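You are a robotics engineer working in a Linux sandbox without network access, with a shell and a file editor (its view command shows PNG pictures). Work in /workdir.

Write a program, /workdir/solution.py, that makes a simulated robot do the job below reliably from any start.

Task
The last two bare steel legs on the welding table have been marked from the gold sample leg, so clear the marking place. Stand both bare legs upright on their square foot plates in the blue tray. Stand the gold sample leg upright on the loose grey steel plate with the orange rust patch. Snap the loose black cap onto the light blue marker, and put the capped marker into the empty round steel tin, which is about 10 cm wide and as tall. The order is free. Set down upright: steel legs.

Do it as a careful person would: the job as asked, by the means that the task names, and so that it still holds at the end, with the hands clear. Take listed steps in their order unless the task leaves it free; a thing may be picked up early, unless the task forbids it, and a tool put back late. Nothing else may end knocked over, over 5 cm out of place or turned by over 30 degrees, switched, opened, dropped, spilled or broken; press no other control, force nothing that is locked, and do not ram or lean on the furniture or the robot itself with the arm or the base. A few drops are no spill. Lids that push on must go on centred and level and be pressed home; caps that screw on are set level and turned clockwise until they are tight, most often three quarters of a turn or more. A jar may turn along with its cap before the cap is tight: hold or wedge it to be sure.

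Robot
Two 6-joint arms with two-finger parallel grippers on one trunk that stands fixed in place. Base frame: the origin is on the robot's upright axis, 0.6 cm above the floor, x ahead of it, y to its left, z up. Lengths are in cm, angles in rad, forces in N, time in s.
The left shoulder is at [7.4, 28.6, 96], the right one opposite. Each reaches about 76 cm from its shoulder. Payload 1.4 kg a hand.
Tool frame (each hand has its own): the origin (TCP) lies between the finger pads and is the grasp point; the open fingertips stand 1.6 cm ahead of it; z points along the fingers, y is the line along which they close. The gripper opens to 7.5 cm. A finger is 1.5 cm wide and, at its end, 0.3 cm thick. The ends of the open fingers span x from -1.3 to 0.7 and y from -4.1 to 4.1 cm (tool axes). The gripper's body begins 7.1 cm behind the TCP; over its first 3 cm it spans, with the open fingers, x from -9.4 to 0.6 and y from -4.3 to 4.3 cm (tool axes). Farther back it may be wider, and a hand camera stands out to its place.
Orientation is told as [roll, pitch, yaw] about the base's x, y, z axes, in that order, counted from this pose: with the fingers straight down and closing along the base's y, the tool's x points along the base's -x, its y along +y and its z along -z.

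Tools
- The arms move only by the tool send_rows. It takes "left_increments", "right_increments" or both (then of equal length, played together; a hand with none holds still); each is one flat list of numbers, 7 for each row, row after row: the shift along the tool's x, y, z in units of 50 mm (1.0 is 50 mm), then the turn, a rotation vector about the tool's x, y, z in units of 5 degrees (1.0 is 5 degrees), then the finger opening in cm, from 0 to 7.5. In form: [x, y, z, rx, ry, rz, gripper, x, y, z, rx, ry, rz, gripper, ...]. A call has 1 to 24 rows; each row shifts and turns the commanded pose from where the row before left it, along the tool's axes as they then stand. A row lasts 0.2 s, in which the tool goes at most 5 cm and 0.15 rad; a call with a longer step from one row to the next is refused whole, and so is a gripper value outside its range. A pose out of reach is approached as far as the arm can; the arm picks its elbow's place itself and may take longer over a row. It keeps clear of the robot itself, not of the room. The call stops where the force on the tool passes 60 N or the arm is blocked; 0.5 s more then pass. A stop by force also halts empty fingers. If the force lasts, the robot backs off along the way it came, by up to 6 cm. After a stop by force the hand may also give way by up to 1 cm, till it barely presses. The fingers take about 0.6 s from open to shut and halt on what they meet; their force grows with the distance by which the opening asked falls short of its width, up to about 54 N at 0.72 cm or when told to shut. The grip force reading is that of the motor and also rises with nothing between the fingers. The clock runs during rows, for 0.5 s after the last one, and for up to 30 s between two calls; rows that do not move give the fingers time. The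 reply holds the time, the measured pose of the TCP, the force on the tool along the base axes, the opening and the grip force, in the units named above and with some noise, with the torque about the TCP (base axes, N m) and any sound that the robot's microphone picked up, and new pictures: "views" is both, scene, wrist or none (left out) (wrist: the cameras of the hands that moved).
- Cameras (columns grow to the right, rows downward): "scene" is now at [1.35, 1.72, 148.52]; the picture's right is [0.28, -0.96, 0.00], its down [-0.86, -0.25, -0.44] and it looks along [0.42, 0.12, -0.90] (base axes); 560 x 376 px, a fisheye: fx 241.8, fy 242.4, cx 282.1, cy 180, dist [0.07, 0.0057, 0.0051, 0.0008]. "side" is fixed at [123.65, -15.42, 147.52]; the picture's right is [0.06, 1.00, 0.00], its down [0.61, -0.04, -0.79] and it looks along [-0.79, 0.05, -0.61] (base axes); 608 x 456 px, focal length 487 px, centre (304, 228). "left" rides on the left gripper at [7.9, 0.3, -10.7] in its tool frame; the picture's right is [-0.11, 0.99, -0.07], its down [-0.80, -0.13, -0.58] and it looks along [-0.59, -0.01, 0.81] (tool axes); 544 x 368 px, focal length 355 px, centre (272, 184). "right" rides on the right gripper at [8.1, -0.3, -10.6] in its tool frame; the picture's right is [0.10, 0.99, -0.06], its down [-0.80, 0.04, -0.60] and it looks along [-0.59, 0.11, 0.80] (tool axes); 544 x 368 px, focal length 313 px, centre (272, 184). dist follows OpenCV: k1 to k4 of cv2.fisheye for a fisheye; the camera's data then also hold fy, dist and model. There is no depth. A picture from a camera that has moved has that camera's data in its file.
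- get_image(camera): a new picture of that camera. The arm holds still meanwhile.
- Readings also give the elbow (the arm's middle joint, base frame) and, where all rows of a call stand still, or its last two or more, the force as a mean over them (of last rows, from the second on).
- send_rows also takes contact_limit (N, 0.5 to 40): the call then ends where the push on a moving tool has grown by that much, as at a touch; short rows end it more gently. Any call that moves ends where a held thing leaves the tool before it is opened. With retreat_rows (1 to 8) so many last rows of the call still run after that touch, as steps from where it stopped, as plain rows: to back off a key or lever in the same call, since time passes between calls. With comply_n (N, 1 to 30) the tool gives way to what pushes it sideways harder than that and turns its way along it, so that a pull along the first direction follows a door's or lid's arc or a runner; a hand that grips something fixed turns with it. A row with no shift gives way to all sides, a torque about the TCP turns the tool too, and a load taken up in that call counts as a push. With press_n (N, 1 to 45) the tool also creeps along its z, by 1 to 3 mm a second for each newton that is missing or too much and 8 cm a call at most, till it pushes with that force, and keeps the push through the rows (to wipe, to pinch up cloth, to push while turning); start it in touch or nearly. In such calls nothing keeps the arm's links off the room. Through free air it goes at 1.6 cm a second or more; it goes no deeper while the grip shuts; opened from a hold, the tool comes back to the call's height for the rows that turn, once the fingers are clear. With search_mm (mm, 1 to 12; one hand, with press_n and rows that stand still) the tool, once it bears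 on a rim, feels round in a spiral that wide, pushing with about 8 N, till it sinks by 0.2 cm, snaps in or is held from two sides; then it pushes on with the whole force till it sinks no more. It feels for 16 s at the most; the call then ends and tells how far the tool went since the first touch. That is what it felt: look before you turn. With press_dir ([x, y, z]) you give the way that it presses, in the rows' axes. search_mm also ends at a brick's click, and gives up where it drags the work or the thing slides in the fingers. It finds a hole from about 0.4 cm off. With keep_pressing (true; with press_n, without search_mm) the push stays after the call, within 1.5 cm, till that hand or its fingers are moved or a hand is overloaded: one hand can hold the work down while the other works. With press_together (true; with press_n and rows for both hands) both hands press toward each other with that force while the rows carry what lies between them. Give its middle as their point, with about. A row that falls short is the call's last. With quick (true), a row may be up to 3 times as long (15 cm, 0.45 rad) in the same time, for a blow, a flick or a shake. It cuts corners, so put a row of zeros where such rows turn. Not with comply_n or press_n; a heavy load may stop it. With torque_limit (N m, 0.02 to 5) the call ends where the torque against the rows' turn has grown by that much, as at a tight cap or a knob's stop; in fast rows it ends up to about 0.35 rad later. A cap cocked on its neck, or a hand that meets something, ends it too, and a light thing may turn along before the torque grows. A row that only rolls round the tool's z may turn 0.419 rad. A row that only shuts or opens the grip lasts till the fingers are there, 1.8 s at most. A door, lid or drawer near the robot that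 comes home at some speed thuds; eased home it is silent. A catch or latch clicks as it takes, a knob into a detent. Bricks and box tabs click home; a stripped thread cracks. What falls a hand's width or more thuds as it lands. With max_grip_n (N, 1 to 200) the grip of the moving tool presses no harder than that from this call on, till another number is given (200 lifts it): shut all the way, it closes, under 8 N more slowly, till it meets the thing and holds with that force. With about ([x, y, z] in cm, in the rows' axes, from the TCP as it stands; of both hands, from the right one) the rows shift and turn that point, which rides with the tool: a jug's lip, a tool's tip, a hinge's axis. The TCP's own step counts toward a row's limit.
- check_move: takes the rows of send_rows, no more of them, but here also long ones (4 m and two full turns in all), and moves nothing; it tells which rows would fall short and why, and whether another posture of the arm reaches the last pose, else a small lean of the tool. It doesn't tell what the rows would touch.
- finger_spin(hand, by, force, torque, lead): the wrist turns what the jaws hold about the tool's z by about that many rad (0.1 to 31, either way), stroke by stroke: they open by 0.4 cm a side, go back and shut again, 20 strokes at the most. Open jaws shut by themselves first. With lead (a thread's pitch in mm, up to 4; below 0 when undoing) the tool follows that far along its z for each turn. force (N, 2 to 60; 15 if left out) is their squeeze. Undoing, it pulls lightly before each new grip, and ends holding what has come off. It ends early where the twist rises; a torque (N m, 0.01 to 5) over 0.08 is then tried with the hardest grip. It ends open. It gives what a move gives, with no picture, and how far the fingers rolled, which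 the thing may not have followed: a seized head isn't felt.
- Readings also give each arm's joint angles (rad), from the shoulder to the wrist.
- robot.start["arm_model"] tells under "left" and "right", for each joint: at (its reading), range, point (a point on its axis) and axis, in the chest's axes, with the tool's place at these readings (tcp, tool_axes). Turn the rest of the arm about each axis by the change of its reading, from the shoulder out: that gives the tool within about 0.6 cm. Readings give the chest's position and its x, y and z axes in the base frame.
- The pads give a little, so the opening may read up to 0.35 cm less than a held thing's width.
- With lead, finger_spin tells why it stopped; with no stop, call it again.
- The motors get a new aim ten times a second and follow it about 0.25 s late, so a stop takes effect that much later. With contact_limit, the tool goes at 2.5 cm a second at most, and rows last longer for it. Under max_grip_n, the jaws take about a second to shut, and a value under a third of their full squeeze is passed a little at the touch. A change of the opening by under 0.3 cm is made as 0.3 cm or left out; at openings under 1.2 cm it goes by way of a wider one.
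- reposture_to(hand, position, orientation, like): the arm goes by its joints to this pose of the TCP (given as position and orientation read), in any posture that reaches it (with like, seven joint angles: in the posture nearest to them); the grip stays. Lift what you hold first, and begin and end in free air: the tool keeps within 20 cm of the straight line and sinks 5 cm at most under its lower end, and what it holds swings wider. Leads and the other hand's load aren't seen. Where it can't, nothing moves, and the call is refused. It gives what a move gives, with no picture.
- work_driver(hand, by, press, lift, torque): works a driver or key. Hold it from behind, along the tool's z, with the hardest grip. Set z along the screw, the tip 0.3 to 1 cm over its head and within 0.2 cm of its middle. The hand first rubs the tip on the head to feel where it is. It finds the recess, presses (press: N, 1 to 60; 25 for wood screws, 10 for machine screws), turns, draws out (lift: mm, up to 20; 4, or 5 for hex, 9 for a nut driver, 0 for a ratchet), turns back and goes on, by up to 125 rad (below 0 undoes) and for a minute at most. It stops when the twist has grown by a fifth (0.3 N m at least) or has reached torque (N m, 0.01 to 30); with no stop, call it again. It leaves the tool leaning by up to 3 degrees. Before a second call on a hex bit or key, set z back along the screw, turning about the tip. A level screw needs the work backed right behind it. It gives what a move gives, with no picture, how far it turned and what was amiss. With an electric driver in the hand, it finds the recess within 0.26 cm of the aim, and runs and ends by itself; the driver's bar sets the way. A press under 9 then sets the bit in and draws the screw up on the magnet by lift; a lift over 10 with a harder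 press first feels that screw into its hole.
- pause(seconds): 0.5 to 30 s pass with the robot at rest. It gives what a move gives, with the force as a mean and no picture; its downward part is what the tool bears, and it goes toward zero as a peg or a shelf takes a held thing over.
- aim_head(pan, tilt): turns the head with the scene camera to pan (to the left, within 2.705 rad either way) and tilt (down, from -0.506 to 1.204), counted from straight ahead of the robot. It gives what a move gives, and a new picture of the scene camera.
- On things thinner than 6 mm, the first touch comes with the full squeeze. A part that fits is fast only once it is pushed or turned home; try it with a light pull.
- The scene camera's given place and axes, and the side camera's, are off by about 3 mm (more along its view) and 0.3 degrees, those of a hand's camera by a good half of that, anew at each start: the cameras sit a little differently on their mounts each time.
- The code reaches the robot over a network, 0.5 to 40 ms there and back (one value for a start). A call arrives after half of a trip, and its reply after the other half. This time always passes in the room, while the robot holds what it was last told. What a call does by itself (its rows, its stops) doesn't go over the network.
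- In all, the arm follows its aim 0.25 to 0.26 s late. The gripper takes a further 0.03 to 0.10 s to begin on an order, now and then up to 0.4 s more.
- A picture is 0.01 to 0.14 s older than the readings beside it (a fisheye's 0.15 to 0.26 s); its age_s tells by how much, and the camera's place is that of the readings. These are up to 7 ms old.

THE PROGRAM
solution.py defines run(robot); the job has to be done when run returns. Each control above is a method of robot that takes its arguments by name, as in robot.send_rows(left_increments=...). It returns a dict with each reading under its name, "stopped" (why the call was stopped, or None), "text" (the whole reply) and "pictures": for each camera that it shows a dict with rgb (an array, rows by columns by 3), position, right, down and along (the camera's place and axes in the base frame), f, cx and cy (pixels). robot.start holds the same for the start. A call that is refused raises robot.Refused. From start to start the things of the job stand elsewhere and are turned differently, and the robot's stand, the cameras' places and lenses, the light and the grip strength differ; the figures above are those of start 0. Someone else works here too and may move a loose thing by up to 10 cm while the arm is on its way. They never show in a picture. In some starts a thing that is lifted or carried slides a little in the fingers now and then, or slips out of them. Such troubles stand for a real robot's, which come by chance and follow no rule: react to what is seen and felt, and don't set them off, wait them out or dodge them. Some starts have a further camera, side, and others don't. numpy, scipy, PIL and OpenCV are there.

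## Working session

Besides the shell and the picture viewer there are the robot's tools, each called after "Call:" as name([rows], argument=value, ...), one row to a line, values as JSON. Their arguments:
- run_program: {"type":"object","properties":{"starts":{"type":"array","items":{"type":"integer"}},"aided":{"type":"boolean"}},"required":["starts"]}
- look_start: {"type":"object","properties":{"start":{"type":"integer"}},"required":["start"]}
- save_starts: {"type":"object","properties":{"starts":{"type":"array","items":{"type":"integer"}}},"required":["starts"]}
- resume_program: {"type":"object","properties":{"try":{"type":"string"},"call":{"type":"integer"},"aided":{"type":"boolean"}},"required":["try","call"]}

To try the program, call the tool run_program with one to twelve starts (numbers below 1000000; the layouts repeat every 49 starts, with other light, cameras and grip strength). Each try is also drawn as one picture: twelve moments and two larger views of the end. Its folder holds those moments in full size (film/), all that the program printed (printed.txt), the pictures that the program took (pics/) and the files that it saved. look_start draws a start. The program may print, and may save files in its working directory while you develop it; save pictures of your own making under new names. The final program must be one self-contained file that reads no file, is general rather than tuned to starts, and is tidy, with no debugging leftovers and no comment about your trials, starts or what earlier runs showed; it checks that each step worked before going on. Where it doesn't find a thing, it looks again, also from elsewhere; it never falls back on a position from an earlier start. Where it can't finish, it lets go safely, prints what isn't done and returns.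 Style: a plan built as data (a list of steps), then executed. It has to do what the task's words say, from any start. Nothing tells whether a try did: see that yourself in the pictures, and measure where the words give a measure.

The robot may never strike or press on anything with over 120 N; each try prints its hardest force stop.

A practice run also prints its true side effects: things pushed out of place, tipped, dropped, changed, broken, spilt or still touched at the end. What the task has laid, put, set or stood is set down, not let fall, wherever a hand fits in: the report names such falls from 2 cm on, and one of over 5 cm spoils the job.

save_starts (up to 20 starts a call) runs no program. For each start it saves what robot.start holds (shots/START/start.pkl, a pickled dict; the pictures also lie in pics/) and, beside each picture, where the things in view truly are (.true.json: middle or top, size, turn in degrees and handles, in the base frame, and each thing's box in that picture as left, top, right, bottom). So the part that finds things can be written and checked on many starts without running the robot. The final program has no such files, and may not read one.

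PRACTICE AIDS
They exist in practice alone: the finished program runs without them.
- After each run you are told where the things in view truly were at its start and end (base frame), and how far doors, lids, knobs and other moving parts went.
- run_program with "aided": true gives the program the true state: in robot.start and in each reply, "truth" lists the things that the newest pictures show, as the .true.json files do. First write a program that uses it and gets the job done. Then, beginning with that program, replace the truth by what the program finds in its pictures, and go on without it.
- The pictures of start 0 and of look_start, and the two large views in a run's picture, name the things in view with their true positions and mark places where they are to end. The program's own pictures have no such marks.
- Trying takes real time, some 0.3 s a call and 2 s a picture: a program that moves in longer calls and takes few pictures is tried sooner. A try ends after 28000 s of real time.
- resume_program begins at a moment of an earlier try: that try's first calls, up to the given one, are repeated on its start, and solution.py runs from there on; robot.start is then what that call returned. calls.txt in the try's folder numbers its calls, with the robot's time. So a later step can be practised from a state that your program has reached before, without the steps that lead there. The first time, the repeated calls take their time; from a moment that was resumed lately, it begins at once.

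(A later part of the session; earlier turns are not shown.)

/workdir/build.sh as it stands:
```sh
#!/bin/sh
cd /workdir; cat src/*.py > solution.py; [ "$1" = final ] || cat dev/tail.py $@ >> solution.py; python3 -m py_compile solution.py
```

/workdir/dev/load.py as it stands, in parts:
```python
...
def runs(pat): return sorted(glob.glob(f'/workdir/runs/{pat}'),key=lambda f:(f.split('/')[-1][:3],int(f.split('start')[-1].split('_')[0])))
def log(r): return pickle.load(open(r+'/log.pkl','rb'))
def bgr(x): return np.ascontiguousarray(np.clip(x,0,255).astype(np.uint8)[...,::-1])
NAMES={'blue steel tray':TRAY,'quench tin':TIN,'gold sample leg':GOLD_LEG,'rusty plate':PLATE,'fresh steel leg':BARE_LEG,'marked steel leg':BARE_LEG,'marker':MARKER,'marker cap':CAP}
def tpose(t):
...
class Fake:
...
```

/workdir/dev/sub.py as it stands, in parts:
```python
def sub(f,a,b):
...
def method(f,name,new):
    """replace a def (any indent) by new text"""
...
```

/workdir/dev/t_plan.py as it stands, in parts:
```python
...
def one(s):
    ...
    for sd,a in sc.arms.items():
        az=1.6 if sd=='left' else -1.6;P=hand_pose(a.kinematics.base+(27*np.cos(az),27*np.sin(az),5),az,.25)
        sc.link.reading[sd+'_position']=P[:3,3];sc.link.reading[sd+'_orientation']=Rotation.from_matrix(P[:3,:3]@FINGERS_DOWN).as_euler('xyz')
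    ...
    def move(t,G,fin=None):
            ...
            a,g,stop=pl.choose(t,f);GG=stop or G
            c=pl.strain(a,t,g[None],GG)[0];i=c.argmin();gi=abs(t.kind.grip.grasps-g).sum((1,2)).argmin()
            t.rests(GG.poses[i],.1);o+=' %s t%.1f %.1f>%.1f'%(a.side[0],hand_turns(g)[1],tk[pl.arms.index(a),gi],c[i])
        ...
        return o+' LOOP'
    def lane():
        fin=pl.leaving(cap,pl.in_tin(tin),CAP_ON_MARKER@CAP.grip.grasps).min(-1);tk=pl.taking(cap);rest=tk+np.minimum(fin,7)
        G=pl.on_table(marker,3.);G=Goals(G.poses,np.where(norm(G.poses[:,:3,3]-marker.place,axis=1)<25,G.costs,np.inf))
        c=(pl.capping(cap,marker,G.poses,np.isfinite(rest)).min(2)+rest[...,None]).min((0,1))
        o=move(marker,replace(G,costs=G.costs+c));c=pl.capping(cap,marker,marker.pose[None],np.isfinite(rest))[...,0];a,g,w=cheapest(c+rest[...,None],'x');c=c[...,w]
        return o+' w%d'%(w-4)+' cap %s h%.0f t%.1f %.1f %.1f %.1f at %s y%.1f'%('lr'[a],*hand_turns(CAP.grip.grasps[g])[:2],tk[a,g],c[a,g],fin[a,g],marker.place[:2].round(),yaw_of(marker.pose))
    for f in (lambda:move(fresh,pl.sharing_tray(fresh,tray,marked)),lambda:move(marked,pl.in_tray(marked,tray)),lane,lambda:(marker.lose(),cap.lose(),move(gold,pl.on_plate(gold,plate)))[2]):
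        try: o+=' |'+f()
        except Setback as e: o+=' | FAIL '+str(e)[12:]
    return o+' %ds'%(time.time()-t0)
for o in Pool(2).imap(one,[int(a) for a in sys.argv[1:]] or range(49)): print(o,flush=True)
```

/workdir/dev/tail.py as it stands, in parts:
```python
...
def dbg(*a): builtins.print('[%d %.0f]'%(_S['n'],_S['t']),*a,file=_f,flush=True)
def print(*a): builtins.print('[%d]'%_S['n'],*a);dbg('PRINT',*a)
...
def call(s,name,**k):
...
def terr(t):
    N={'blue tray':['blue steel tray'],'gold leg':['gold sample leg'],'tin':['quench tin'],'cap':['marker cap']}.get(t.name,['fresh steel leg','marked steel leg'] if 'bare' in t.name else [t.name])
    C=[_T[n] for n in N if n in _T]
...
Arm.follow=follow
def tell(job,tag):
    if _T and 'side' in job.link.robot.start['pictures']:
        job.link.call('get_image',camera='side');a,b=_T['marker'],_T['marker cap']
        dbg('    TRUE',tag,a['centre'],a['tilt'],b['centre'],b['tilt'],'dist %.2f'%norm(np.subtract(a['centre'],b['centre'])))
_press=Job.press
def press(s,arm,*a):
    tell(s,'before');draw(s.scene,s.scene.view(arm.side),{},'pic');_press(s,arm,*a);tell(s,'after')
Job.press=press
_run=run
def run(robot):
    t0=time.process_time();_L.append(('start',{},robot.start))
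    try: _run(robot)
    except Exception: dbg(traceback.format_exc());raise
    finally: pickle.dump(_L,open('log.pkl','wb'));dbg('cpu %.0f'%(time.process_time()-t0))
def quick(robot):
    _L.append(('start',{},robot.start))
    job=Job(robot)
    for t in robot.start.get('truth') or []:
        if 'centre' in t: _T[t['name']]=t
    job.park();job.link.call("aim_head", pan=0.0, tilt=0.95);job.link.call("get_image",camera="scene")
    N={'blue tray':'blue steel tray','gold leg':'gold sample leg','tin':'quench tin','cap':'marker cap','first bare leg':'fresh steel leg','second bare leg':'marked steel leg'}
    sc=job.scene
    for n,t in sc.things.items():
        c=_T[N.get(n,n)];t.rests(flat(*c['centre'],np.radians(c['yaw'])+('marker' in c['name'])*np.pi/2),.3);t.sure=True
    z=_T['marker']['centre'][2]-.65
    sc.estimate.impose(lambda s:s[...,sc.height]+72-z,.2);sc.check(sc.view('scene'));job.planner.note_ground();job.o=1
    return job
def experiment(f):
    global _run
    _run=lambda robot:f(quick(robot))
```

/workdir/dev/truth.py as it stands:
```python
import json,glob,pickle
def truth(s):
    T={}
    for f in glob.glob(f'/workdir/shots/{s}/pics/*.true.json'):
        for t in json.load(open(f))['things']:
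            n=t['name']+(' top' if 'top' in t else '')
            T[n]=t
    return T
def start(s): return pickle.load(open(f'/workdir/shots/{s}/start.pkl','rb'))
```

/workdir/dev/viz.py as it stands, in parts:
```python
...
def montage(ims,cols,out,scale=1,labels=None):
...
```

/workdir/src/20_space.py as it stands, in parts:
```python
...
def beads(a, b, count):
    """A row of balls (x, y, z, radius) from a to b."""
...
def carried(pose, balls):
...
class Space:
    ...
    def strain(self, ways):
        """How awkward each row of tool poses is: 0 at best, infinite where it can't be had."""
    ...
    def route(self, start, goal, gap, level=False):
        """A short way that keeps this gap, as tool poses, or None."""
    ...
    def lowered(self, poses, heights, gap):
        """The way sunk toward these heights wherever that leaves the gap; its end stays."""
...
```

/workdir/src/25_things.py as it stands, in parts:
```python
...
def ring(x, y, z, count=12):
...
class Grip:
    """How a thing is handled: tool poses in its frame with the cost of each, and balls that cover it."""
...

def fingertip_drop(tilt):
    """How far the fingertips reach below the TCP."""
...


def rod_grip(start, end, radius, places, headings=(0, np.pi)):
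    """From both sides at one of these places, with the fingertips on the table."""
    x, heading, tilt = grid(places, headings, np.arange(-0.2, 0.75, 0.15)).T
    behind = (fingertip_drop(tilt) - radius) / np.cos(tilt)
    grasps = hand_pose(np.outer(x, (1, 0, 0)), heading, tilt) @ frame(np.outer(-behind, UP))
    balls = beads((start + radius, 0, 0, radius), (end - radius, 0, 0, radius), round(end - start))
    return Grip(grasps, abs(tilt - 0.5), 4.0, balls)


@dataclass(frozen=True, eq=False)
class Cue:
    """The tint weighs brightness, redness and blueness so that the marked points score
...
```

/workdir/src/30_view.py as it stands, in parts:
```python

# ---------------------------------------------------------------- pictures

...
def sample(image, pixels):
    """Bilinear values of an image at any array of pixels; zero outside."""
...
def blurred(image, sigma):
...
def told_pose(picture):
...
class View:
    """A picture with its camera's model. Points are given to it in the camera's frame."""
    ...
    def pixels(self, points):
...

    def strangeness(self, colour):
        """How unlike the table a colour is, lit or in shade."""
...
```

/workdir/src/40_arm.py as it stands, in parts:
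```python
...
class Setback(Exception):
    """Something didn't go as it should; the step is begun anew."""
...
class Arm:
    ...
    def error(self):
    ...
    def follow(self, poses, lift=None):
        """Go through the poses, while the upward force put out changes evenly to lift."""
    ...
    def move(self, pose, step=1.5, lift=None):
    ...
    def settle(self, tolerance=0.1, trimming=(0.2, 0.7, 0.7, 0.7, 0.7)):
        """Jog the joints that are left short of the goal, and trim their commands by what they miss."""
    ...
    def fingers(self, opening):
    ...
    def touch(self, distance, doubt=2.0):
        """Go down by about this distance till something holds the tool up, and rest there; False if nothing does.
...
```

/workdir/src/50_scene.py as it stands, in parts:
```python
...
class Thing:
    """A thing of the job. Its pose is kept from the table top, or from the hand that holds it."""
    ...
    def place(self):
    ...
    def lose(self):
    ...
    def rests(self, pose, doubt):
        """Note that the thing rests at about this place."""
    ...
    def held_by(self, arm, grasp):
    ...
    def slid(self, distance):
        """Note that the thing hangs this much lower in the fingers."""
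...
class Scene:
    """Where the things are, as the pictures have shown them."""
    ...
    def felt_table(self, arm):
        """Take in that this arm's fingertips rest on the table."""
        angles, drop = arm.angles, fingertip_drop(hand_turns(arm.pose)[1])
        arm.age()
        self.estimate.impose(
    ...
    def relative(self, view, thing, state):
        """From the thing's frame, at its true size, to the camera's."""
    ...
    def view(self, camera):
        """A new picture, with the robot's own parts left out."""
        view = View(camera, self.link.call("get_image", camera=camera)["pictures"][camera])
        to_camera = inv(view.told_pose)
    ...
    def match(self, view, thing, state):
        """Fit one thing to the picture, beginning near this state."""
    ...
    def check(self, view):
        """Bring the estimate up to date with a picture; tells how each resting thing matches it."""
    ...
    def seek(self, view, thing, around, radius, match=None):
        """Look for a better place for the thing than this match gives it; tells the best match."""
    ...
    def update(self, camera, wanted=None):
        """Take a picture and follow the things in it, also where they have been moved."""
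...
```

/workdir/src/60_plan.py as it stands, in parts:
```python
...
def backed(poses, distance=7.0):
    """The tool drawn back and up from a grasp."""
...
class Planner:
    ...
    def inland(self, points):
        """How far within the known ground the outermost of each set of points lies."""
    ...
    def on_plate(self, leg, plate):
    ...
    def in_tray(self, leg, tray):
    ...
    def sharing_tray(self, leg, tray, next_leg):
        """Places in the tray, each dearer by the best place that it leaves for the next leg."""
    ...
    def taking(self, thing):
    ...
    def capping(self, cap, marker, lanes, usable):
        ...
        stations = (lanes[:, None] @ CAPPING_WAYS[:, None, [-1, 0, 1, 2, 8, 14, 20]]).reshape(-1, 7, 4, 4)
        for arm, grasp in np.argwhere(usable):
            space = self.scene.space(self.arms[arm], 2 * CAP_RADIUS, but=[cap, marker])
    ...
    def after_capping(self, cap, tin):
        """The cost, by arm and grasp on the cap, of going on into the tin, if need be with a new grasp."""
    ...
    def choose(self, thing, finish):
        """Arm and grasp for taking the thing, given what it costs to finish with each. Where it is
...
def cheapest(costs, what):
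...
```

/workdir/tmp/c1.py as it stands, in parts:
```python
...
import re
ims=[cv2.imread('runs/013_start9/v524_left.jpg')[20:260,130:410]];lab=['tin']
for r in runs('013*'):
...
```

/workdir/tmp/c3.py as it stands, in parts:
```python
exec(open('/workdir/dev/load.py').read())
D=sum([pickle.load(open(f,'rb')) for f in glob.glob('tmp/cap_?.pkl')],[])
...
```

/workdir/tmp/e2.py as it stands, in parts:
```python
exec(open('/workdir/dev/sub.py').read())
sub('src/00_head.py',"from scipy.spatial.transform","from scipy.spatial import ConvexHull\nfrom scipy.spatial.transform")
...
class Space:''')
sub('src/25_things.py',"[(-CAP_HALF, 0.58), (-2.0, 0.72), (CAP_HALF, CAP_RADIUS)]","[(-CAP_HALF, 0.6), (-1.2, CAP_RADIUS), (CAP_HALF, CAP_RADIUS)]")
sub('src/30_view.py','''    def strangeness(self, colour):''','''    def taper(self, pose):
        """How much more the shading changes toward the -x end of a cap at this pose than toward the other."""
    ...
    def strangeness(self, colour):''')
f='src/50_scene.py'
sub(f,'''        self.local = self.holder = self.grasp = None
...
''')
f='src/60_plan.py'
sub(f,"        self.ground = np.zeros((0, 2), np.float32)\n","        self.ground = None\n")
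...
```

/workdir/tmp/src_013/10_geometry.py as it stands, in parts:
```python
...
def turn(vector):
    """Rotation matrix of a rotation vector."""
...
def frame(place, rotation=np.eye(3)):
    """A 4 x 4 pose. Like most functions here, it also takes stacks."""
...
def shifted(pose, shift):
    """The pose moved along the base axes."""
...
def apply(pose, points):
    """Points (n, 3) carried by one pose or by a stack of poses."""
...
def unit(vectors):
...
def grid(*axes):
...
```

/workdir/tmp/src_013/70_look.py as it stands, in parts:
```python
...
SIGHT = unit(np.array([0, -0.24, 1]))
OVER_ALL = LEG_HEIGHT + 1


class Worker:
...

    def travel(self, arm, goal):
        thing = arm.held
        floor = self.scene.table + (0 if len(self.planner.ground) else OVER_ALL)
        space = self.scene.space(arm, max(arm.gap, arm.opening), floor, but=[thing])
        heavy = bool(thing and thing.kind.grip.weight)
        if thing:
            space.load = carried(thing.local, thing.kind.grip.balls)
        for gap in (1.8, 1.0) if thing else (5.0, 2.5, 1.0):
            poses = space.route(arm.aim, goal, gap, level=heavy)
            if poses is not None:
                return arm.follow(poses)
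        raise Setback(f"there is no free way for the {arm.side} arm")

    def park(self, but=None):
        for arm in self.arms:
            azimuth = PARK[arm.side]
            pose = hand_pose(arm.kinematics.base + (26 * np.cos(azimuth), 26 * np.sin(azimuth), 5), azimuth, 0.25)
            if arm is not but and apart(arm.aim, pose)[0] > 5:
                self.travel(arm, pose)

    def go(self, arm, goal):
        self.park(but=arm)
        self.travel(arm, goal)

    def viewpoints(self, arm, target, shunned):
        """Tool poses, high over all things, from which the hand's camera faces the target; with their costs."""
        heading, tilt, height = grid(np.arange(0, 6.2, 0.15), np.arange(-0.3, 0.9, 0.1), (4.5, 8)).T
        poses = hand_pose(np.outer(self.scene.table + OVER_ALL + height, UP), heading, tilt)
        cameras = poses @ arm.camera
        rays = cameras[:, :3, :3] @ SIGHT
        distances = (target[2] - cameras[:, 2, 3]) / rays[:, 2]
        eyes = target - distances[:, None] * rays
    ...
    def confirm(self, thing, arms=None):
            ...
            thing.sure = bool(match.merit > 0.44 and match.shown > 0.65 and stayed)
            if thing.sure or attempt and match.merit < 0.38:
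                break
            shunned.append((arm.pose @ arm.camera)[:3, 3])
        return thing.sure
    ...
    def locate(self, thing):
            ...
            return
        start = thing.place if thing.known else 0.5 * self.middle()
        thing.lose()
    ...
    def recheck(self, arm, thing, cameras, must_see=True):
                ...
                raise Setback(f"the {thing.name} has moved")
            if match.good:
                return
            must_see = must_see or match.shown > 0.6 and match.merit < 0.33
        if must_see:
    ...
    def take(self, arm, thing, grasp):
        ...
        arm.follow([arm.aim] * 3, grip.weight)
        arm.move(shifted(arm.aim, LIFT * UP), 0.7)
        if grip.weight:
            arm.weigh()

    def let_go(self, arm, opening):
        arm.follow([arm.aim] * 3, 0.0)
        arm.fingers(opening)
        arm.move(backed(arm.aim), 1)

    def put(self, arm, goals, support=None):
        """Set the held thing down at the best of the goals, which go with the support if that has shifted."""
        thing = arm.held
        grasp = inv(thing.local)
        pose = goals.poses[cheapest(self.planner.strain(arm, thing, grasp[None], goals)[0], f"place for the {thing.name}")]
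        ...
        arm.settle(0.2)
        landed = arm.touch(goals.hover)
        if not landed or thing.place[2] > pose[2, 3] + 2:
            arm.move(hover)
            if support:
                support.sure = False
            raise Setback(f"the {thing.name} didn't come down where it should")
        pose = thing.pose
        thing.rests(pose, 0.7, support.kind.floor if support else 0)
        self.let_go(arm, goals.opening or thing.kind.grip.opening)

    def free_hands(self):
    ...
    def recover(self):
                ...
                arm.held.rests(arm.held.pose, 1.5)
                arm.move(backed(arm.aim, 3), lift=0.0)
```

```bash
cd /workdir && cat > tmp/e3.py <<'E'
exec(open('/workdir/dev/sub.py').read())
f='src/70_look.py'
sub(f,"OVER_ALL = LEG_HEIGHT + 1\n","OVER_ALL = LEG_HEIGHT + 1\nLOW_CARRY, HIGH_CARRY = 2.0, 4.5\n")
method(f,'travel','''
    def travel(self, arm, goal):
        thing, start = arm.held, arm.aim
        floor = self.scene.table + (0 if self.planner.ground else OVER_ALL)
        space = self.scene.space(arm, max(arm.gap, arm.opening), floor, but=[thing])
        heavy = bool(thing and thing.kind.grip.weight)
        if thing:
            space.load = carried(thing.local, thing.kind.grip.balls)
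        if heavy:
            standing = floor + inv(thing.local)[2, 3]
            start = shifted(start, (max(goal[2, 3], standing + HIGH_CARRY) - start[2, 3]) * UP)
        for gap in (1.8, 1.0) if thing else (5.0, 2.5, 1.0):
            poses = space.route(start, goal, gap, level=heavy)
            if poses is not None and heavy:
                heights = np.where(self.planner.inland(carried(poses, space.load)) > -5, LOW_CARRY, HIGH_CARRY)
                return self.carry(arm, space.lowered(poses, standing + heights - 0.3, 1.6))
            if poses is not None:
                return arm.follow(poses[1:])
        raise Setback(f"there is no free way for the {arm.side} arm")

    def carry(self, arm, poses):
        """Take a leg along the poses, a few at a time. If it catches, it has slid down in the fingers."""
        arm.move(poses[0])
        for part in np.array_split(poses[1:], (len(poses) + 1) // 3):
            before = arm.aim
            arm.follow(part)
            if norm(arm.error) > 2.8:
                arm.follow([*part[::-1], before, *straight(before, shifted(before, 3 * UP), 1)])
                arm.held.slid(3)
                raise Setback(f"the {arm.held.name} caught on something")
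''')
sub(f,'''            if thing.sure or attempt and match.merit < 0.38:
                break
''','''            if thing.sure:
                thing.last_seen = thing.place
            if thing.sure or attempt and match.merit < 0.38:
                break
''')
sub(f,"start = thing.place if thing.known else 0.5 * self.middle()","start = 0.5 * self.middle() if thing.last_seen is None else thing.last_seen")
sub(f,"match.shown > 0.6 and match.merit < 0.33","match.shown > 0.5 and match.merit < 0.22 + 0.15 * match.shown")
sub(f,'''            if match.good:
                return
''','''            if match.good or match.shown > 0.2 and match.merit > 0.3 + 0.15 * match.shown:
                return
''')
sub(f,"        arm.move(shifted(arm.aim, LIFT * UP), 0.7)\n","        arm.move(shifted(arm.aim, (LOW_CARRY if grip.weight else LIFT) * UP), 0.7)\n")
method(f,'let_go','''
    def let_go(self, arm, opening):
        arm.follow([arm.aim] * 3, 0.0)
        arm.lift_point = np.zeros(3)
        if arm.held:
            arm.held.rests(arm.held.pose, 0.7)
        arm.fingers(opening)
        arm.move(backed(arm.aim), 1)
''')
sub(f,'''        landed = arm.touch(goals.hover)
        if not landed or thing.place[2] > pose[2, 3] + 2:
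            arm.move(hover)
            if support:
                support.sure = False
            raise Setback(f"the {thing.name} didn't come down where it should")
        pose = thing.pose
        thing.rests(pose, 0.7, support.kind.floor if support else 0)
        self.let_go(arm, goals.opening or thing.kind.grip.opening)
''','''        landed = arm.touch(goals.hover, 5.5)
        excess = thing.place[2] - pose[2, 3]
        if not landed or support and excess > 2.6:
            arm.move(shifted(hover, 2 * UP))
            if landed:
                thing.slid(min(excess, 3))
                support.sure = False
            raise Setback(f"the {thing.name} didn't come down where it should")
        self.let_go(arm, goals.opening or thing.kind.grip.opening)
        self.scene.check(self.scene.view(arm.side))
''')
sub(f,'''                arm.move(backed(arm.aim, 3), lift=0.0)''','''                arm.lift, arm.lift_point = 0.0, np.zeros(3)
                arm.move(backed(arm.aim, 3))

    def withdraw(self):
        """Set down what is held, on a free place or else right below, and take the hands away."""
        with suppress(Setback):
            self.recover()
            self.free_hands()
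        for arm in self.arms:
            with suppress(Setback):
                self.recover()
                if arm.held and arm.touch(arm.held.place[2] - self.scene.table):
                    self.let_go(arm, arm.held.kind.grip.opening)
        with suppress(Setback):
            self.park()''')
E
python3 tmp/e3.py; cat > src/80_job.py <<'E'


# ---------------------------------------------------------------- the job

THINGS = {"blue tray": TRAY, "marker": MARKER, "gold leg": GOLD_LEG, "first bare leg": BARE_LEG,
          "second bare leg": BARE_LEG, "tin": TIN, "cap": CAP, "rusty plate": PLATE}
PRESS_FORCES = range(4, 53, 4)
TRIES, ROUNDS = 5, 4


class Job(Worker):
    def __init__(self, robot):
        super().__init__(robot, THINGS)
        self.tray, self.marker, self.gold, *self.bare, self.tin, self.cap, self.plate = self.scene.things.values()

    def surveyed(self):
        return self.planner.ground is not None

    def within(self, leg, support):
        """Whether the leg is thought to stand on the support."""
        if not (leg.known and support.known) or leg.holder:
            return False
        corners = apply(inv(support.pose) @ leg.pose, FOOT_CORNERS)
        return bool((abs(corners[:, :2]) < ((15.8, 12.8) if support is self.tray else (9.2, 7.2))).all())

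    def stands_on(self, leg, support):
        """Whether a close look shows the leg upright on the support."""
        if self.within(leg, support):
            self.locate(support)
            self.locate(leg)
        return self.within(leg, support)

    def stand(self, leg, support):
        def goals():
            if support is self.plate:
                return self.planner.on_plate(leg, support)
            other, = (other for other in self.bare if other is not leg)
            if not other.known or self.within(other, support):
                return self.planner.in_tray(leg, support)
            return self.planner.sharing_tray(leg, support, other)

        self.bring(leg, goals, support)

    def capped(self):
        return self.marker.kind is CAPPED_MARKER

    def cap_marker(self):
        """Slide the cap onto the nose of the lying marker, stand the marker up by it, and press."""
        marker, cap, planner = self.marker, self.cap, self.planner
        self.locate(cap)
        self.locate(marker)
        as_it_lies, lanes = planner.lanes(marker, cap, self.tin)
        if as_it_lies > lanes.costs.min(initial=99) + 2.5:
            self.bring(marker, lambda: lanes)
            self.locate(marker)

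        def capping():
            return planner.capping(cap, marker, marker.pose[None], np.ones((2, len(cap.kind.grip.grasps)), bool))[..., 0]

        arm = self.fetch(cap, lambda: capping().min(-1) + planner.after_capping(cap, self.tin))
        way = CAPPING_WAYS[cheapest(capping()[self.arms.index(arm), cap.grasp], "way to put the cap on")] @ inv(cap.local)
        way = self.scoop(arm, way)
        if not self.press(arm):
            arm.follow(shifted(way[:2:-1], UP))
            arm.move(shifted(way[1], UP), 0.7)
            arm.move(way[0])
            raise Setback("the cap didn't snap on")
        cap.lose()
        marker.kind = CAPPED_MARKER
        marker.held_by(arm, cap.grasp)
        arm.move(shifted(arm.aim, 2 * UP), 0.7)

    def scoop(self, arm, way):
        """Go this way, given from the marker, at the height where the fingertips feel the table; tells the poses."""
        self.go(arm, self.marker.pose @ way[0])
        self.recheck(arm, self.marker, (arm.side, "scene"), must_see=False)
        arm.move(shifted(self.marker.pose @ way[1], 0.8 * UP), 0.7)
        arm.settle()
        if not arm.touch(0.8):
            arm.move(self.marker.pose @ way[0])
            raise Setback("the table wasn't felt")
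        way = self.marker.pose @ way
        way = shifted(way, (arm.pose[2, 3] + 0.15 - way[1, 2, 3]) * UP)
        arm.move(way[1])
        arm.settle(0.07, (0.2, 0.5, 0.5))
        arm.move(way[2], 0.25)
        arm.follow(way[3:])
        return way

    def press(self, arm):
        """Press the cap down on the standing marker; whether it snapped on or bore the hardest push."""
        arm.lift_point = self.cap.local[:3, 3]
        upright, self.link.sounds = shifted(arm.aim, arm.error[2] * UP), ""
        astray, standing = np.zeros(3), True
        for force in PRESS_FORCES:
            arm.follow([shifted(upright, min(astray[2], 0) * UP)] * 2, -force)
            astray = (arm.pose - upright)[:3, 3]
            standing = norm(astray[:2]) < 2.5 and astray[2] > -1.5 - 0.04 * force
            if "snap" in self.link.sounds or not standing:
                break
        arm.follow([blend(arm.aim, upright, part) for part in np.linspace(0, 1, 10)], 0.0)
        return standing or "snap" in self.link.sounds

    def in_tin(self):
        """Whether a look into the tin shows the capped marker."""
        if not self.capped() or self.marker.holder:
            return False
        self.locate(self.tin)
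        view = self.scene.view(self.look_at(self.tin.place).side)
        inside = view.light_blue_in(self.scene.relative(view, self.tin, self.scene.estimate.mean))
        if inside:
            self.marker.lose()
        return inside

    def stow_marker(self):
        if not self.capped():
            raise Setback("the marker has no cap on")
        self.bring(self.marker, lambda: self.planner.in_tin(self.tin), self.tin)
        self.marker.lose()


@dataclass
class Step:
    name: str
    do: object
    done: object
    arguments: tuple = ()


def plan(job):
    first, second = job.bare
    return [Step("stand the first bare leg in the tray", job.stand, job.stands_on, (first, job.tray)),
            Step("stand the second bare leg in the tray", job.stand, job.stands_on, (second, job.tray)),
            Step("snap the cap onto the marker", job.cap_marker, job.capped),
            Step("put the capped marker into the tin", job.stow_marker, job.in_tin),
            Step("stand the gold leg on the rusty plate", job.stand, job.stands_on, (job.gold, job.plate))]


def work_at(job, step):
    """Try a step till it is seen to be done; tells how many tries that took, or None."""
    for tries in range(TRIES + 1):
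        try:
            job.recover()
            if step.done(*step.arguments):
                return tries
            if tries < TRIES:
                step.do(*step.arguments)
        except Setback as setback:
            print(f"{step.name}: {setback}")
    return None


def run(robot):
    """Go through the plan till one whole round finds nothing left to do."""
    job = Job(robot)
    steps = plan(job)
    tries = [None] * len(steps)
    if work_at(job, Step("find the things", job.survey, job.surveyed)):
        for _ in range(ROUNDS):
            tries = [work_at(job, step) for step in steps]
            if set(tries) == {0}:
                break
    job.withdraw()
    undone = [step.name for step, count in zip(steps, tries) if count is None]
    print("Not done: " + "; ".join(undone) if undone else "All steps are done.")
E
export OPENBLAS_NUM_THREADS=1; cat > tmp/c4.py <<'E'
exec(open('/workdir/dev/load.py').read())
L=log('runs/013_start9');rd={}
for n,k,x in L[:525]: rd.update(x)
lk=Fake(L[0][2]);sc=Scene(lk,{'tin':TIN});lk.reading=rd;t=sc.things['tin'];v=sc.view('left');m=sc.seek(v,t,np.array([24.5,17,72]),9);print(m.merit,t.place)
R=sc.relative(v,t,sc.estimate.mean);P=grid(span(4.2,.3),span(4.2,.3),[10]);P=P[norm(P[:,:2],axis=1)<4.2]
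c=sample(v.colour,v.pixels(apply(R,P)))-v.table_colour
print(v.table_colour)
for q in (.02,.5,.9,.95,.97,.98,.99): print(q,np.quantile(c,q,axis=0),np.quantile(c@(0.6,-4.5,4.5),q),np.quantile(c@(0,-4.5,4.5),q))
E
python3 tmp/c4.py
```

```text
0.580603246669157 [25.22 22.12 72.11]
[ 4.41  0.12 -0.1 ]
0.02 [-1.49 -0.19 -0.02] -0.5958163290470838 0.10043756291270256
0.5 [-1.02 -0.05  0.06] -0.16506230905652042 0.4790160097181797
0.9 [-0.04 -0.02  0.09] 0.6205642975866799 0.7081581417471171
0.95 [ 0.29 -0.02  0.11] 0.748842303603888 1.2335004776716243
0.97 [ 0.34 -0.01  0.13] 1.4783251490592955 1.398570556640625
0.98 [ 0.37 -0.01  0.14] 1.6168842594623574 1.4304501879215241
0.99 [ 0.46 -0.    0.14] 1.69287713098526 1.49455970942974
```

```bash
cd /workdir && export OPENBLAS_NUM_THREADS=1; cat > tmp/e4.py <<'E'
exec(open('/workdir/dev/sub.py').read())
sub('src/30_view.py','''    def strangeness(self, colour):''','''    def light_blue_in(self, pose):
        """How clearly the mouth of a tin at this pose shows a spot that is both lighter and bluer than the rest."""
        mouth = grid(span(4.2, 0.2), span(4.2, 0.2), [TIN_HEIGHT])
        colour = sample(blurred(self.colour, 1.5), self.pixels(apply(pose, mouth[norm(mouth[:, :2], axis=1) < 4.2])))
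        brightness, red, blue = (colour - np.median(colour, 0)).T
        return np.quantile(np.minimum(brightness / 0.5, (blue - red) / 0.1), 0.99)

    def strangeness(self, colour):''')
sub('src/80_job.py',"self.scene.estimate.mean))\n        if inside","self.scene.estimate.mean)) > 0.7\n        if inside")
E
python3 tmp/e4.py; cat > dev/t_tin.py <<'E'
exec(open('/workdir/dev/load.py').read())
for r in sum([runs(p) for p in sys.argv[1:]],[]):
    L=log(r);rd=dict(L[0][2]);T={};o=[]
    for i,(n,k,x) in enumerate(L):
        rd.update(x);T.update({t['name']:t for t in x.get('truth') or []})
        if n!='get_image' or k['camera'] not in SIDES or 'quench tin' not in T: continue
        cam=k['camera'];p=x['pictures'][cam];P=tpose(T['quench tin']);e=apply(inv(told_pose(p)),[P[:3,3]])[0]
        if dot(unit(e),SIGHT)<.98 or e[2]>45: continue
        lk=Fake(L[0][2]);sc=Scene(lk,{'tin':TIN});lk.reading=dict(rd);c=sc.things['tin']
        sc.estimate.impose(lambda s:s[...,sc.height]+72-P[2,3],.1)
        v=sc.view(cam);m=sc.seek(v,c,P[:3,3],6)
        if m.good: o.append('%.2f%s'%(v.light_blue_in(sc.relative(v,c,sc.estimate.mean)),'*' if norm(np.subtract(T['marker']['centre'],P[:3,3])[:2])<4 else ''))
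    print(r[-7:],*o)
E
python3 dev/t_tin.py '013*'
```

```text
_start0 0.59 0.52 0.21 0.22
_start2 0.37
_start3 0.31
_start4 0.21
_start5 0.14
_start6 0.18
_start8 0.73
_start9 0.14 2.24*
start10 0.75
start11 0.75
start12 0.22
start14 0.16 0.29 0.16 0.18 0.25 0.15 0.26 0.15 0.19
```

```bash
cd /workdir && export OPENBLAS_NUM_THREADS=1; cat > tmp/e5.py <<'E'
exec(open('/workdir/dev/sub.py').read())
method('src/80_job.py','in_tin','''
    def in_tin(self):
        """Whether the capped marker, being nowhere else, shows in the tin."""
        if not self.capped() or self.marker.known:
            return False
        self.locate(self.tin)
        shunned = []
        for _ in range(3):
            view = self.scene.view(self.look_at(self.tin.place, shunned).side)
            self.scene.check(view)
            if view.light_blue_in(self.scene.relative(view, self.tin, self.scene.estimate.mean)) > 1.1:
                return True
            shunned.append(view.told_pose[:3, 3])
        return False
''')
f='dev/t_plan.py'
sub(f,"c=pl.strain(a,t,g[None],GG)[0];i=c.argmin();gi=abs(t.kind.grip.grasps-g).sum((1,2)).argmin()","gi=g;g=t.kind.grip.grasps[g];c=pl.strain(a,t,g[None],GG)[0];i=c.argmin()")
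sub(f,"az=1.6 if sd=='left' else -1.6","az=PARK[sd]")
method(f,'lane','''
    def lane():
        c0,G=pl.lanes(marker,cap,tin);o=' %.1f/%.1f'%(c0,G.costs.min(initial=99))
        if c0>G.costs.min(initial=99)+2.5: o+=move(marker,G)
        for i in range(3):
            C=pl.capping(cap,marker,marker.pose[None],np.ones((2,len(CAP.grip.grasps)),bool))[...,0];fin=pl.after_capping(cap,tin);tk=pl.taking(cap)
            try: a,g,stop=pl.choose(cap,C.min(-1)+fin)
            except Setback: return o+' FAIL cap %.1f %.1f at %s'%(tk.min(),C.min(),cap.place)
            if not stop: break
            cap.rests(stop.poses[pl.strain(a,cap,CAP.grip.grasps[g][None],stop)[0].argmin()],.1);o+=' RELAY%.1f'%tk[pl.arms.index(a),g]
        a=pl.arms.index(a)
        return o+' w%d'%(C[a,g].argmin()-4)+' cap %s h%.0f t%.1f %.1f %.1f %.1f'%('lr'[a],*hand_turns(CAP.grip.grasps[g])[:2],tk[a,g],C[a,g].min(),fin[a,g])
''')
E
python3 tmp/e5.py; time python3 dev/t_plan.py > tmp/plan.txt 2>&1; cut -d'|' -f1,4,5 tmp/plan.txt
```

```text
 0 | inf/3.6 r t0.4 0.5>4.6 w-3 cap l h-0 t0.6 0.4 1.8 0.7 | r t0.9 1.0>1.4 4s
 1 | inf/7.7 l t0.4 0.1>7.8 w2 cap l h3 t-0.0 2.5 4.1 0.7 | r t1.0 0.5>2.9 r t0.3 0.0>0.0 7s
 2 | inf/6.1 r t0.6 0.2>6.1 w-2 cap l h-0 t0.2 1.2 1.8 1.8 | r t0.8 0.3>-0.0 5s
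 3 | inf/3.1 r t0.4 0.1>3.2 w-2 cap l h-0 t0.4 0.5 1.5 0.9 | r t0.9 0.5>0.2 4s
 4 | inf/4.3 r t0.6 1.7>4.4 w-2 cap l h-0 t0.4 1.4 1.2 1.0 | r t0.8 0.3>0.0 4s
 5 | inf/5.4 r t0.6 0.1>5.6 w-2 cap l h-0 t0.6 2.4 2.1 0.7 | r t1.0 0.5>3.3 r t0.5 0.1>0.0 6s
 6 | inf/2.8 r t0.4 0.1>2.8 w-2 cap l h-0 t0.6 0.1 1.8 0.7 | r t0.9 0.4>0.0 3s
 7 | inf/4.5 r t0.1 0.4>7.2 RELAY0.1 w-3 cap r h3 t-0.2 0.7 1.5 0.7 | r t1.0 0.5>0.1 4s
 8 | inf/3.2 r t0.6 0.1>3.2 w-2 cap l h-0 t0.4 0.3 1.7 0.9 | r t1.0 0.5>3.2 r t0.3 0.0>-0.0 6s
 9 | inf/4.3 r t0.7 0.2>4.4 w-2 cap l h-0 t0.4 1.7 1.4 1.0 | r t1.2 0.6>0.0 4s
10 | inf/3.1 r t0.6 0.1>4.4 w-2 cap l h-0 t0.6 0.2 2.8 0.7 | r t1.3 0.8>3.0 r t0.5 0.1>0.0 7s
11 | inf/2.7 r t-0.2 0.9>3.0 w-3 cap r h-0 t0.4 0.7 1.3 0.9 | r t0.6 0.2>0.1 4s
12 | inf/5.2 r t0.6 0.1>5.5 w-2 cap l h-0 t0.4 1.5 2.9 0.9 | r t1.2 0.6>3.1 r t0.3 0.0>-0.0 6s
13 | inf/9.8 l t0.6 0.1>9.9 FAIL cap inf 1.2 at [31.5   6.4  73.55] | r t0.9 0.4>3.3 r t0.3 0.0>0.3 6s
14 | inf/4.8 l t0.6 0.1>5.1 w2 cap r h-0 t0.2 0.8 1.8 2.3 | r t0.6 0.2>0.7 4s
15 | inf/8.9 l t0.4 0.1>9.0 RELAY0.7 w2 cap l h3 t-0.2 0.7 1.8 0.7 | r t1.2 0.6>3.1 r t0.6 0.2>0.0 8s
16 | inf/4.3 r t0.6 0.1>4.3 w-2 cap l h-0 t0.4 0.4 2.8 0.9 | r t0.9 0.4>0.0 4s
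17 | inf/3.7 r t0.6 0.1>3.7 w-2 cap l h-0 t0.4 0.8 1.5 0.9 | r t0.8 0.3>-0.0 3s
18 | inf/6.4 r t-0.2 0.7>6.5 w-2 cap r h-0 t0.2 2.9 1.6 1.8 | r t1.2 0.7>1.3 4s
19 | inf/9.5 l t0.6 0.1>9.8 FAIL cap inf 1.2 at [37.1   1.9  72.15] | r t1.0 0.5>3.0 r t0.5 0.1>0.0 6s
20 | inf/5.9 r t0.6 0.1>5.9 w-2 cap l h-0 t0.2 0.9 2.8 1.8 | r t1.5 12.7>3.2 5s
21 | inf/9.6 r t0.2 0.3>9.7 RELAY1.0 w-2 cap r h3 t-0.2 1.2 1.2 0.7 | r t0.8 0.3>0.0 6s
22 | inf/4.6 r t0.6 0.1>4.9 w-2 cap l h-0 t0.4 0.6 2.8 0.9 | r t0.9 0.5>-0.0 4s
23 | inf/5.6 r t0.6 0.1>5.6 w-1 cap l h-0 t0.2 0.7 2.9 1.8 | r t1.3 0.8>3.0 r t0.6 0.2>-0.0 5s
24 | inf/4.8 r t0.6 0.1>5.5 w-2 cap l h-0 t0.4 2.4 1.6 0.9 | r t1.3 0.9>3.2 r t0.5 0.1>0.0 6s
25 | 13.9/9.7 r t0.4 0.2>9.7 RELAY0.6 w-2 cap r h3 t-0.2 0.7 1.1 0.7 | r t0.9 0.4>0.0 5s
26 | inf/5.1 r t0.6 0.1>5.1 w-2 cap l h-0 t0.2 0.7 1.7 1.9 | r t1.2 0.6>3.4 r t0.3 0.0>-0.0 7s
27 | inf/2.3 r t-0.2 3.3>2.6 w-3 cap r h-0 t0.4 0.1 1.0 1.1 | r t0.8 0.4>3.5 3s
28 | inf/2.6 r t0.6 0.1>2.6 w-2 cap l h-0 t0.6 0.1 1.4 0.7 | r t1.5 9.5>3.2 r t0.8 0.3>0.0 6s
29 | inf/2.8 r t0.6 0.1>3.2 w-2 cap l h-0 t0.4 0.1 1.6 0.9 | r t1.0 0.5>3.1 r t0.3 0.0>0.1 6s
30 | inf/4.6 r t0.6 0.1>4.6 w-2 cap l h-0 t0.4 1.6 1.7 0.9 | r t1.5 1.1>3.1 r t0.6 0.2>0.0 6s
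31 | inf/3.1 r t0.6 0.1>3.1 w-2 cap l h-0 t0.4 0.1 1.2 0.9 | r t1.2 1.6>0.1 4s
32 | inf/9.7 l t0.6 0.1>9.8 FAIL cap inf 1.2 at [32.9   0.9  72.45] | r t1.2 1.0>0.1 4s
33 | inf/3.2 r t0.6 0.1>3.3 w-2 cap l h-0 t0.6 0.1 2.0 0.7 | r t1.3 1.5>2.3 5s
34 | inf/3.1 r t0.6 0.2>3.1 w-2 cap l h-0 t0.4 0.1 1.5 0.9 | r t1.5 0.9>3.0 r t0.6 0.2>-0.0 6s
35 | inf/4.4 r t0.1 0.4>4.8 w-2 cap r h-0 t0.2 0.8 2.0 1.8 | r t1.0 0.5>0.5 4s
36 | inf/3.3 r t0.6 0.1>3.5 w-2 cap l h-0 t0.4 0.6 1.2 0.9 | r t1.2 0.6>3.1 r t0.3 0.0>0.0 7s
37 | inf/5.1 l t0.4 0.1>5.5 w2 cap r h-0 t0.4 0.6 1.7 2.9 | r t1.2 0.6>3.1 r t0.5 0.1>0.0 5s
38 | inf/4.8 r t0.6 0.1>5.8 w-1 cap l h-0 t0.6 1.1 3.9 0.7 | r t0.6 0.2>0.0 3s
39 | inf/5.1 r t0.6 0.1>6.0 w-2 cap l h-0 t0.4 1.0 3.8 0.9 | r t0.9 0.4>3.0 r t0.3 0.0>0.0 6s
40 | inf/5.1 r t0.6 0.1>5.1 w-2 cap l h-0 t0.2 0.8 2.2 1.8 | r t0.9 0.4>0.0 4s
41 | inf/2.2 r t-0.2 0.7>2.5 w3 cap r h-0 t0.4 0.1 1.1 0.9 | r t0.3 0.0>0.1 3s
42 | inf/3.6 r t0.4 0.1>4.5 w-2 cap l h-0 t0.4 0.1 2.3 0.9 | r t1.0 0.5>-0.0 4s
43 | inf/2.1 r t-0.2 0.7>2.4 w-3 cap r h-0 t0.4 0.2 1.0 0.9 | r t0.8 0.3>4.3 r t0.3 0.0>0.5 5s
44 | inf/3.0 r t0.6 0.2>3.1 w-2 cap l h-0 t0.6 0.3 1.6 0.7 | r t1.2 0.7>0.2 4s
45 | inf/3.0 r t0.6 0.1>3.2 w-2 cap l h-0 t0.4 0.4 1.5 0.9 | r t1.0 0.9>2.0 4s
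46 | inf/4.0 r t0.6 0.1>4.0 w-2 cap l h-0 t0.4 1.3 1.2 0.9 | r t1.0 1.1>1.0 4s
47 | inf/5.6 l t0.6 0.1>5.8 w2 cap r h-0 t0.2 0.3 2.7 2.3 | r t0.3 0.0>0.0 4s
48 | inf/5.5 r t0.6 0.1>5.5 w-1 cap l h-0 t0.4 1.3 3.1 0.9 | r t1.3 0.7>3.2 r t0.8 0.3>-0.0 5s
real	2m13.776s
user	4m14.899s
sys	0m7.916s
```

```bash
cd /workdir && export OPENBLAS_NUM_THREADS=1; cat > tmp/c5.py <<'E'
exec(open('/workdir/dev/load.py').read())
ims=[];lab=[]
for s in (13,19,32,21,15,25,1,18):
    T={t['name']:tpose(t) for t in truth(s).values() if t['name'] in NAMES}
    for r in runs('0*'):
        if int(r.split('start')[-1].split('_')[0])%49==s and os.path.exists(r+'/log.pkl') and len(T)<8:
            for n,k,x in log(r):
                for t in x.get('truth') or []:
                    if t['name'] in NAMES: T.setdefault(t['name'],tpose(t))
    im=np.full((300,350,3),255,np.uint8);px=lambda p:np.round(np.c_[175-3.8*p[:,1],300-3.8*p[:,0]]).astype(np.int32)
    for so in [SHELF]+[x.at(P) for n,P in T.items() for x in NAMES[n].solids]:
        pts=ring(5,5,0,20) if so.corner else np.array([(1,1,0),(1,-1,0),(-1,-1,0),(-1,1,0)])*so.half
        cv2.polylines(im,[px(apply(so.pose,pts))],True,(0,0,0))
    cv2.circle(im,tuple(px(apply(T['marker cap'],[(2.3,0,0)]))[0].tolist()),3,(0,0,255),-1)
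    ims.append(im);lab.append('%d tin %s'%(s,(inv(T['marker cap'])@T['quench tin'])[:2,3].round(1)))
montage(ims,4,'tmp/m.jpg',1,lab)
E
python3 tmp/c5.py
```

```text
(no output)
```

View /workdir/tmp/m.jpg

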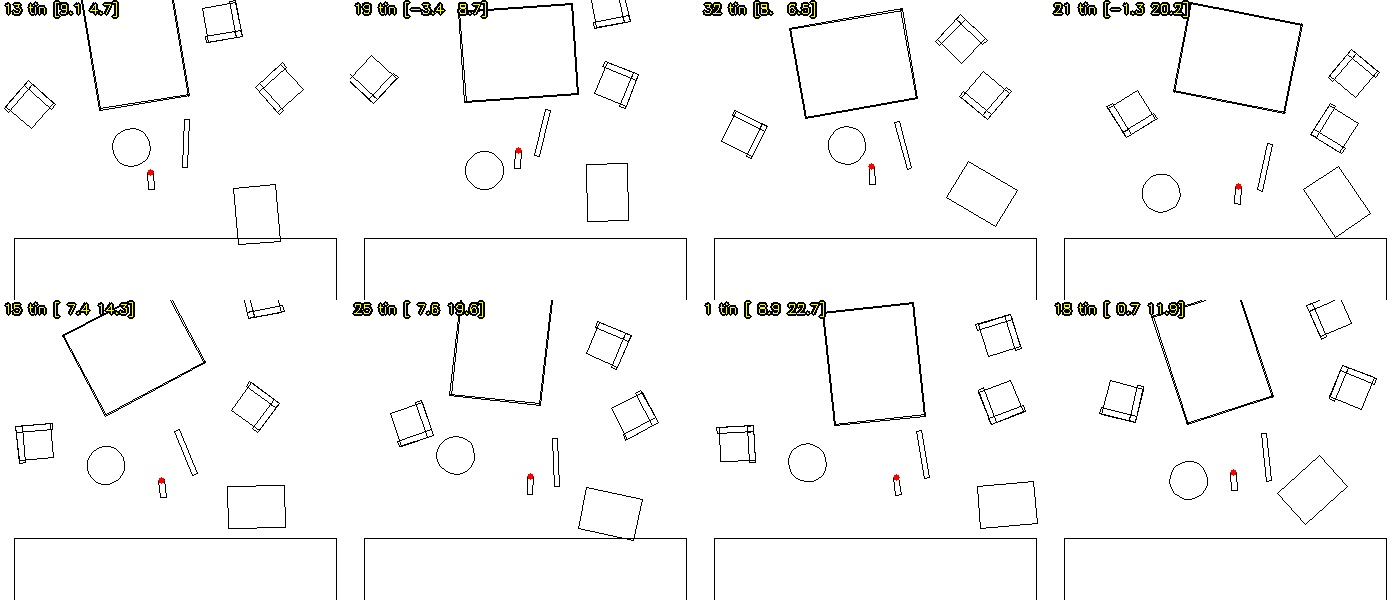

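```bash
cd /workdir && export OPENBLAS_NUM_THREADS=1; cat > tmp/e6.py <<'E'
exec(open('/workdir/dev/sub.py').read())
f='src/25_things.py'
method(f,'rod_grip','''
def rod_grip(start, end, radius, places, headings=(0, np.pi)):
    """From both sides at one of these places, with the fingertips on the table; in a tight spot askew or leaning."""
    plain = grid(places, headings, np.arange(-0.2, 0.75, 0.15), [0], [0], [0])
    rough = grid(places, headings, (-0.1, 0.25, 0.6), span(0.5, 0.5), span(0.17, 0.17), [ROUGH])
    x, heading, tilt, skew, lean, extra = np.vstack([plain, rough]).T
    behind = (fingertip_drop(tilt) - radius) / np.cos(tilt)
    grasps = hand_pose(np.outer(x, (1, 0, 0)), heading + skew, tilt, lean) @ frame(np.outer(-behind, UP))
    balls = beads((start + radius, 0, 0, radius), (end - radius, 0, 0, radius), round(end - start))
    return Grip(grasps, abs(tilt - 0.5) + extra + abs(skew) + 5 * abs(lean), 4.0, balls)
''')
sub(f,"def fingertip_drop(tilt):","ROUGH = 2.0  # the least cost of a grasp that leaves the thing's pose in doubt\n\n\ndef fingertip_drop(tilt):")
sub('src/60_plan.py',"np.argwhere(usable):","np.argwhere(usable & (cap.kind.grip.costs < ROUGH)):")
sub('src/50_scene.py',"        angles, drop = arm.angles, fingertip_drop(hand_turns(arm.pose)[1])\n","        _, tilt, lean = hand_turns(arm.pose)\n        angles, drop = arm.angles, fingertip_drop(tilt) + abs(lean) * arm.gap / 2\n")
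f='dev/tail.py'
sub(f,";job.o=1","")
method(f,'tell','''
def tell(job,tag):
    if _T:
        job.link.call('get_image',camera='side' if 'side' in job.link.robot.start['pictures'] else 'scene');a,b=_T['marker'],_T['marker cap']
        y=np.radians(a['yaw'])+np.pi/2;d=np.subtract(b['centre'],a['centre'])
        dbg('    TRUE',tag,a['centre'],a['tilt'],b['tilt'],'rel',d@turn(y*UP),'dyaw %d'%wrap(b['yaw']-a['yaw']-180,360),'dist %.2f'%norm(d),'' if a['n']==b['n']==_S['n'] else 'STALE')
_scoop=Job.scoop
def scoop(s,arm,way):
    def move(pose,step=1.5,lift=None):
        if step==.25: tell(s,'start')
        Arm.move(arm,pose,step,lift)
        if step==.25: tell(s,'slid')
    arm.move=move
    try: return _scoop(s,arm,way)
    finally: del arm.move
Job.scoop=scoop
_carry=Worker.carry
def carry(s,arm,poses):
    E=[]
    def follow(p,lift=None): Arm.follow(arm,p,lift);E.append('%.1f/%.1f'%(arm.held.place[2]-s.scene.table,norm(arm.error)))
    arm.follow=follow
    try: return _carry(s,arm,poses)
    finally: del arm.follow;dbg('    carry',*E)
Worker.carry=carry
_lb=View.light_blue_in
def lb(s,p): r=_lb(s,p);dbg('    blue %.2f'%r);return r
View.light_blue_in=lb
_wd=Thing.weigh_direction
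def wd(s,e): _wd(s,e);dbg('    taper %.1f'%e,terr(s))
Thing.weigh_direction=wd
''')
E
python3 tmp/e6.py; python3 dev/t_plan.py 13 19 32 21 15 25 1 7 0 2| cut -d'|' -f1,4,5; cut -d'|' -f1,2,3 tmp/plan.txt | awk '{if (length($0)>42 || $0 ~ /[5-9]\.[0-9]>|>[6-9]\.|[0-9][0-9]\./) print}'; ./build.sh
```

```text
13 | inf/9.8 l t0.6 0.1>9.9 RELAY3.4 w3 cap r h3 t-0.2 0.7 1.2 0.7 | r t0.9 0.4>3.3 r t0.3 0.0>0.3 9s
19 | inf/9.5 l t0.6 0.1>9.8 RELAY4.3 w2 cap r h3 t-0.2 0.7 1.2 0.7 | r t1.0 0.5>3.0 r t0.5 0.1>0.0 8s
32 | inf/9.7 l t0.6 0.1>9.8 RELAY4.2 w2 cap r h3 t-0.2 0.7 1.2 0.7 | r t1.2 1.0>0.1 7s
21 | inf/9.6 r t0.2 0.3>9.7 RELAY1.0 w-2 cap r h3 t-0.2 1.2 1.2 0.7 | r t0.8 0.3>0.0 9s
15 | inf/8.9 l t0.4 0.1>9.0 RELAY0.7 w2 cap l h3 t-0.2 0.7 1.8 0.7 | r t1.2 0.6>3.1 r t0.6 0.2>0.0 9s
25 | 13.9/9.7 r t0.4 0.2>9.7 RELAY0.6 w-2 cap r h3 t-0.2 0.7 1.1 0.7 | r t0.9 0.4>0.0 7s
 1 | inf/7.7 l t0.4 0.1>7.8 w2 cap l h3 t-0.0 2.5 4.1 0.7 | r t1.0 0.5>2.9 r t0.3 0.0>0.0 7s
 7 | inf/4.5 r t0.1 0.4>7.2 RELAY0.1 w-3 cap r h3 t-0.2 0.7 1.5 0.7 | r t1.0 0.5>0.1 4s
 0 | inf/3.6 r t0.4 0.5>4.6 w-3 cap l h-0 t0.6 0.4 1.8 0.7 | r t0.9 1.0>1.4 4s
 2 | inf/6.1 r t0.6 0.2>6.1 w-2 cap l h-0 t0.2 1.2 1.8 1.8 | r t0.8 0.3>-0.0 6s
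 6 | r t0.8 0.3>6.7 r t1.5 1.4>2.4 | l t1.3 1.0>1.6 
10 | r t0.5 0.1>3.5 l t1.0 0.5>0.2 | l t1.2 0.6>0.3 
33 | r t0.5 0.1>4.4 r t1.0 0.5>1.4 | l t1.3 0.7>1.4 
34 | r t0.9 0.4>3.4 r t1.0 0.5>0.3 | l t1.0 0.5>0.3 
45 | r t1.3 1.3>1.5 | l t0.3 0.0>4.4 l t1.3 0.7>0.9 
```

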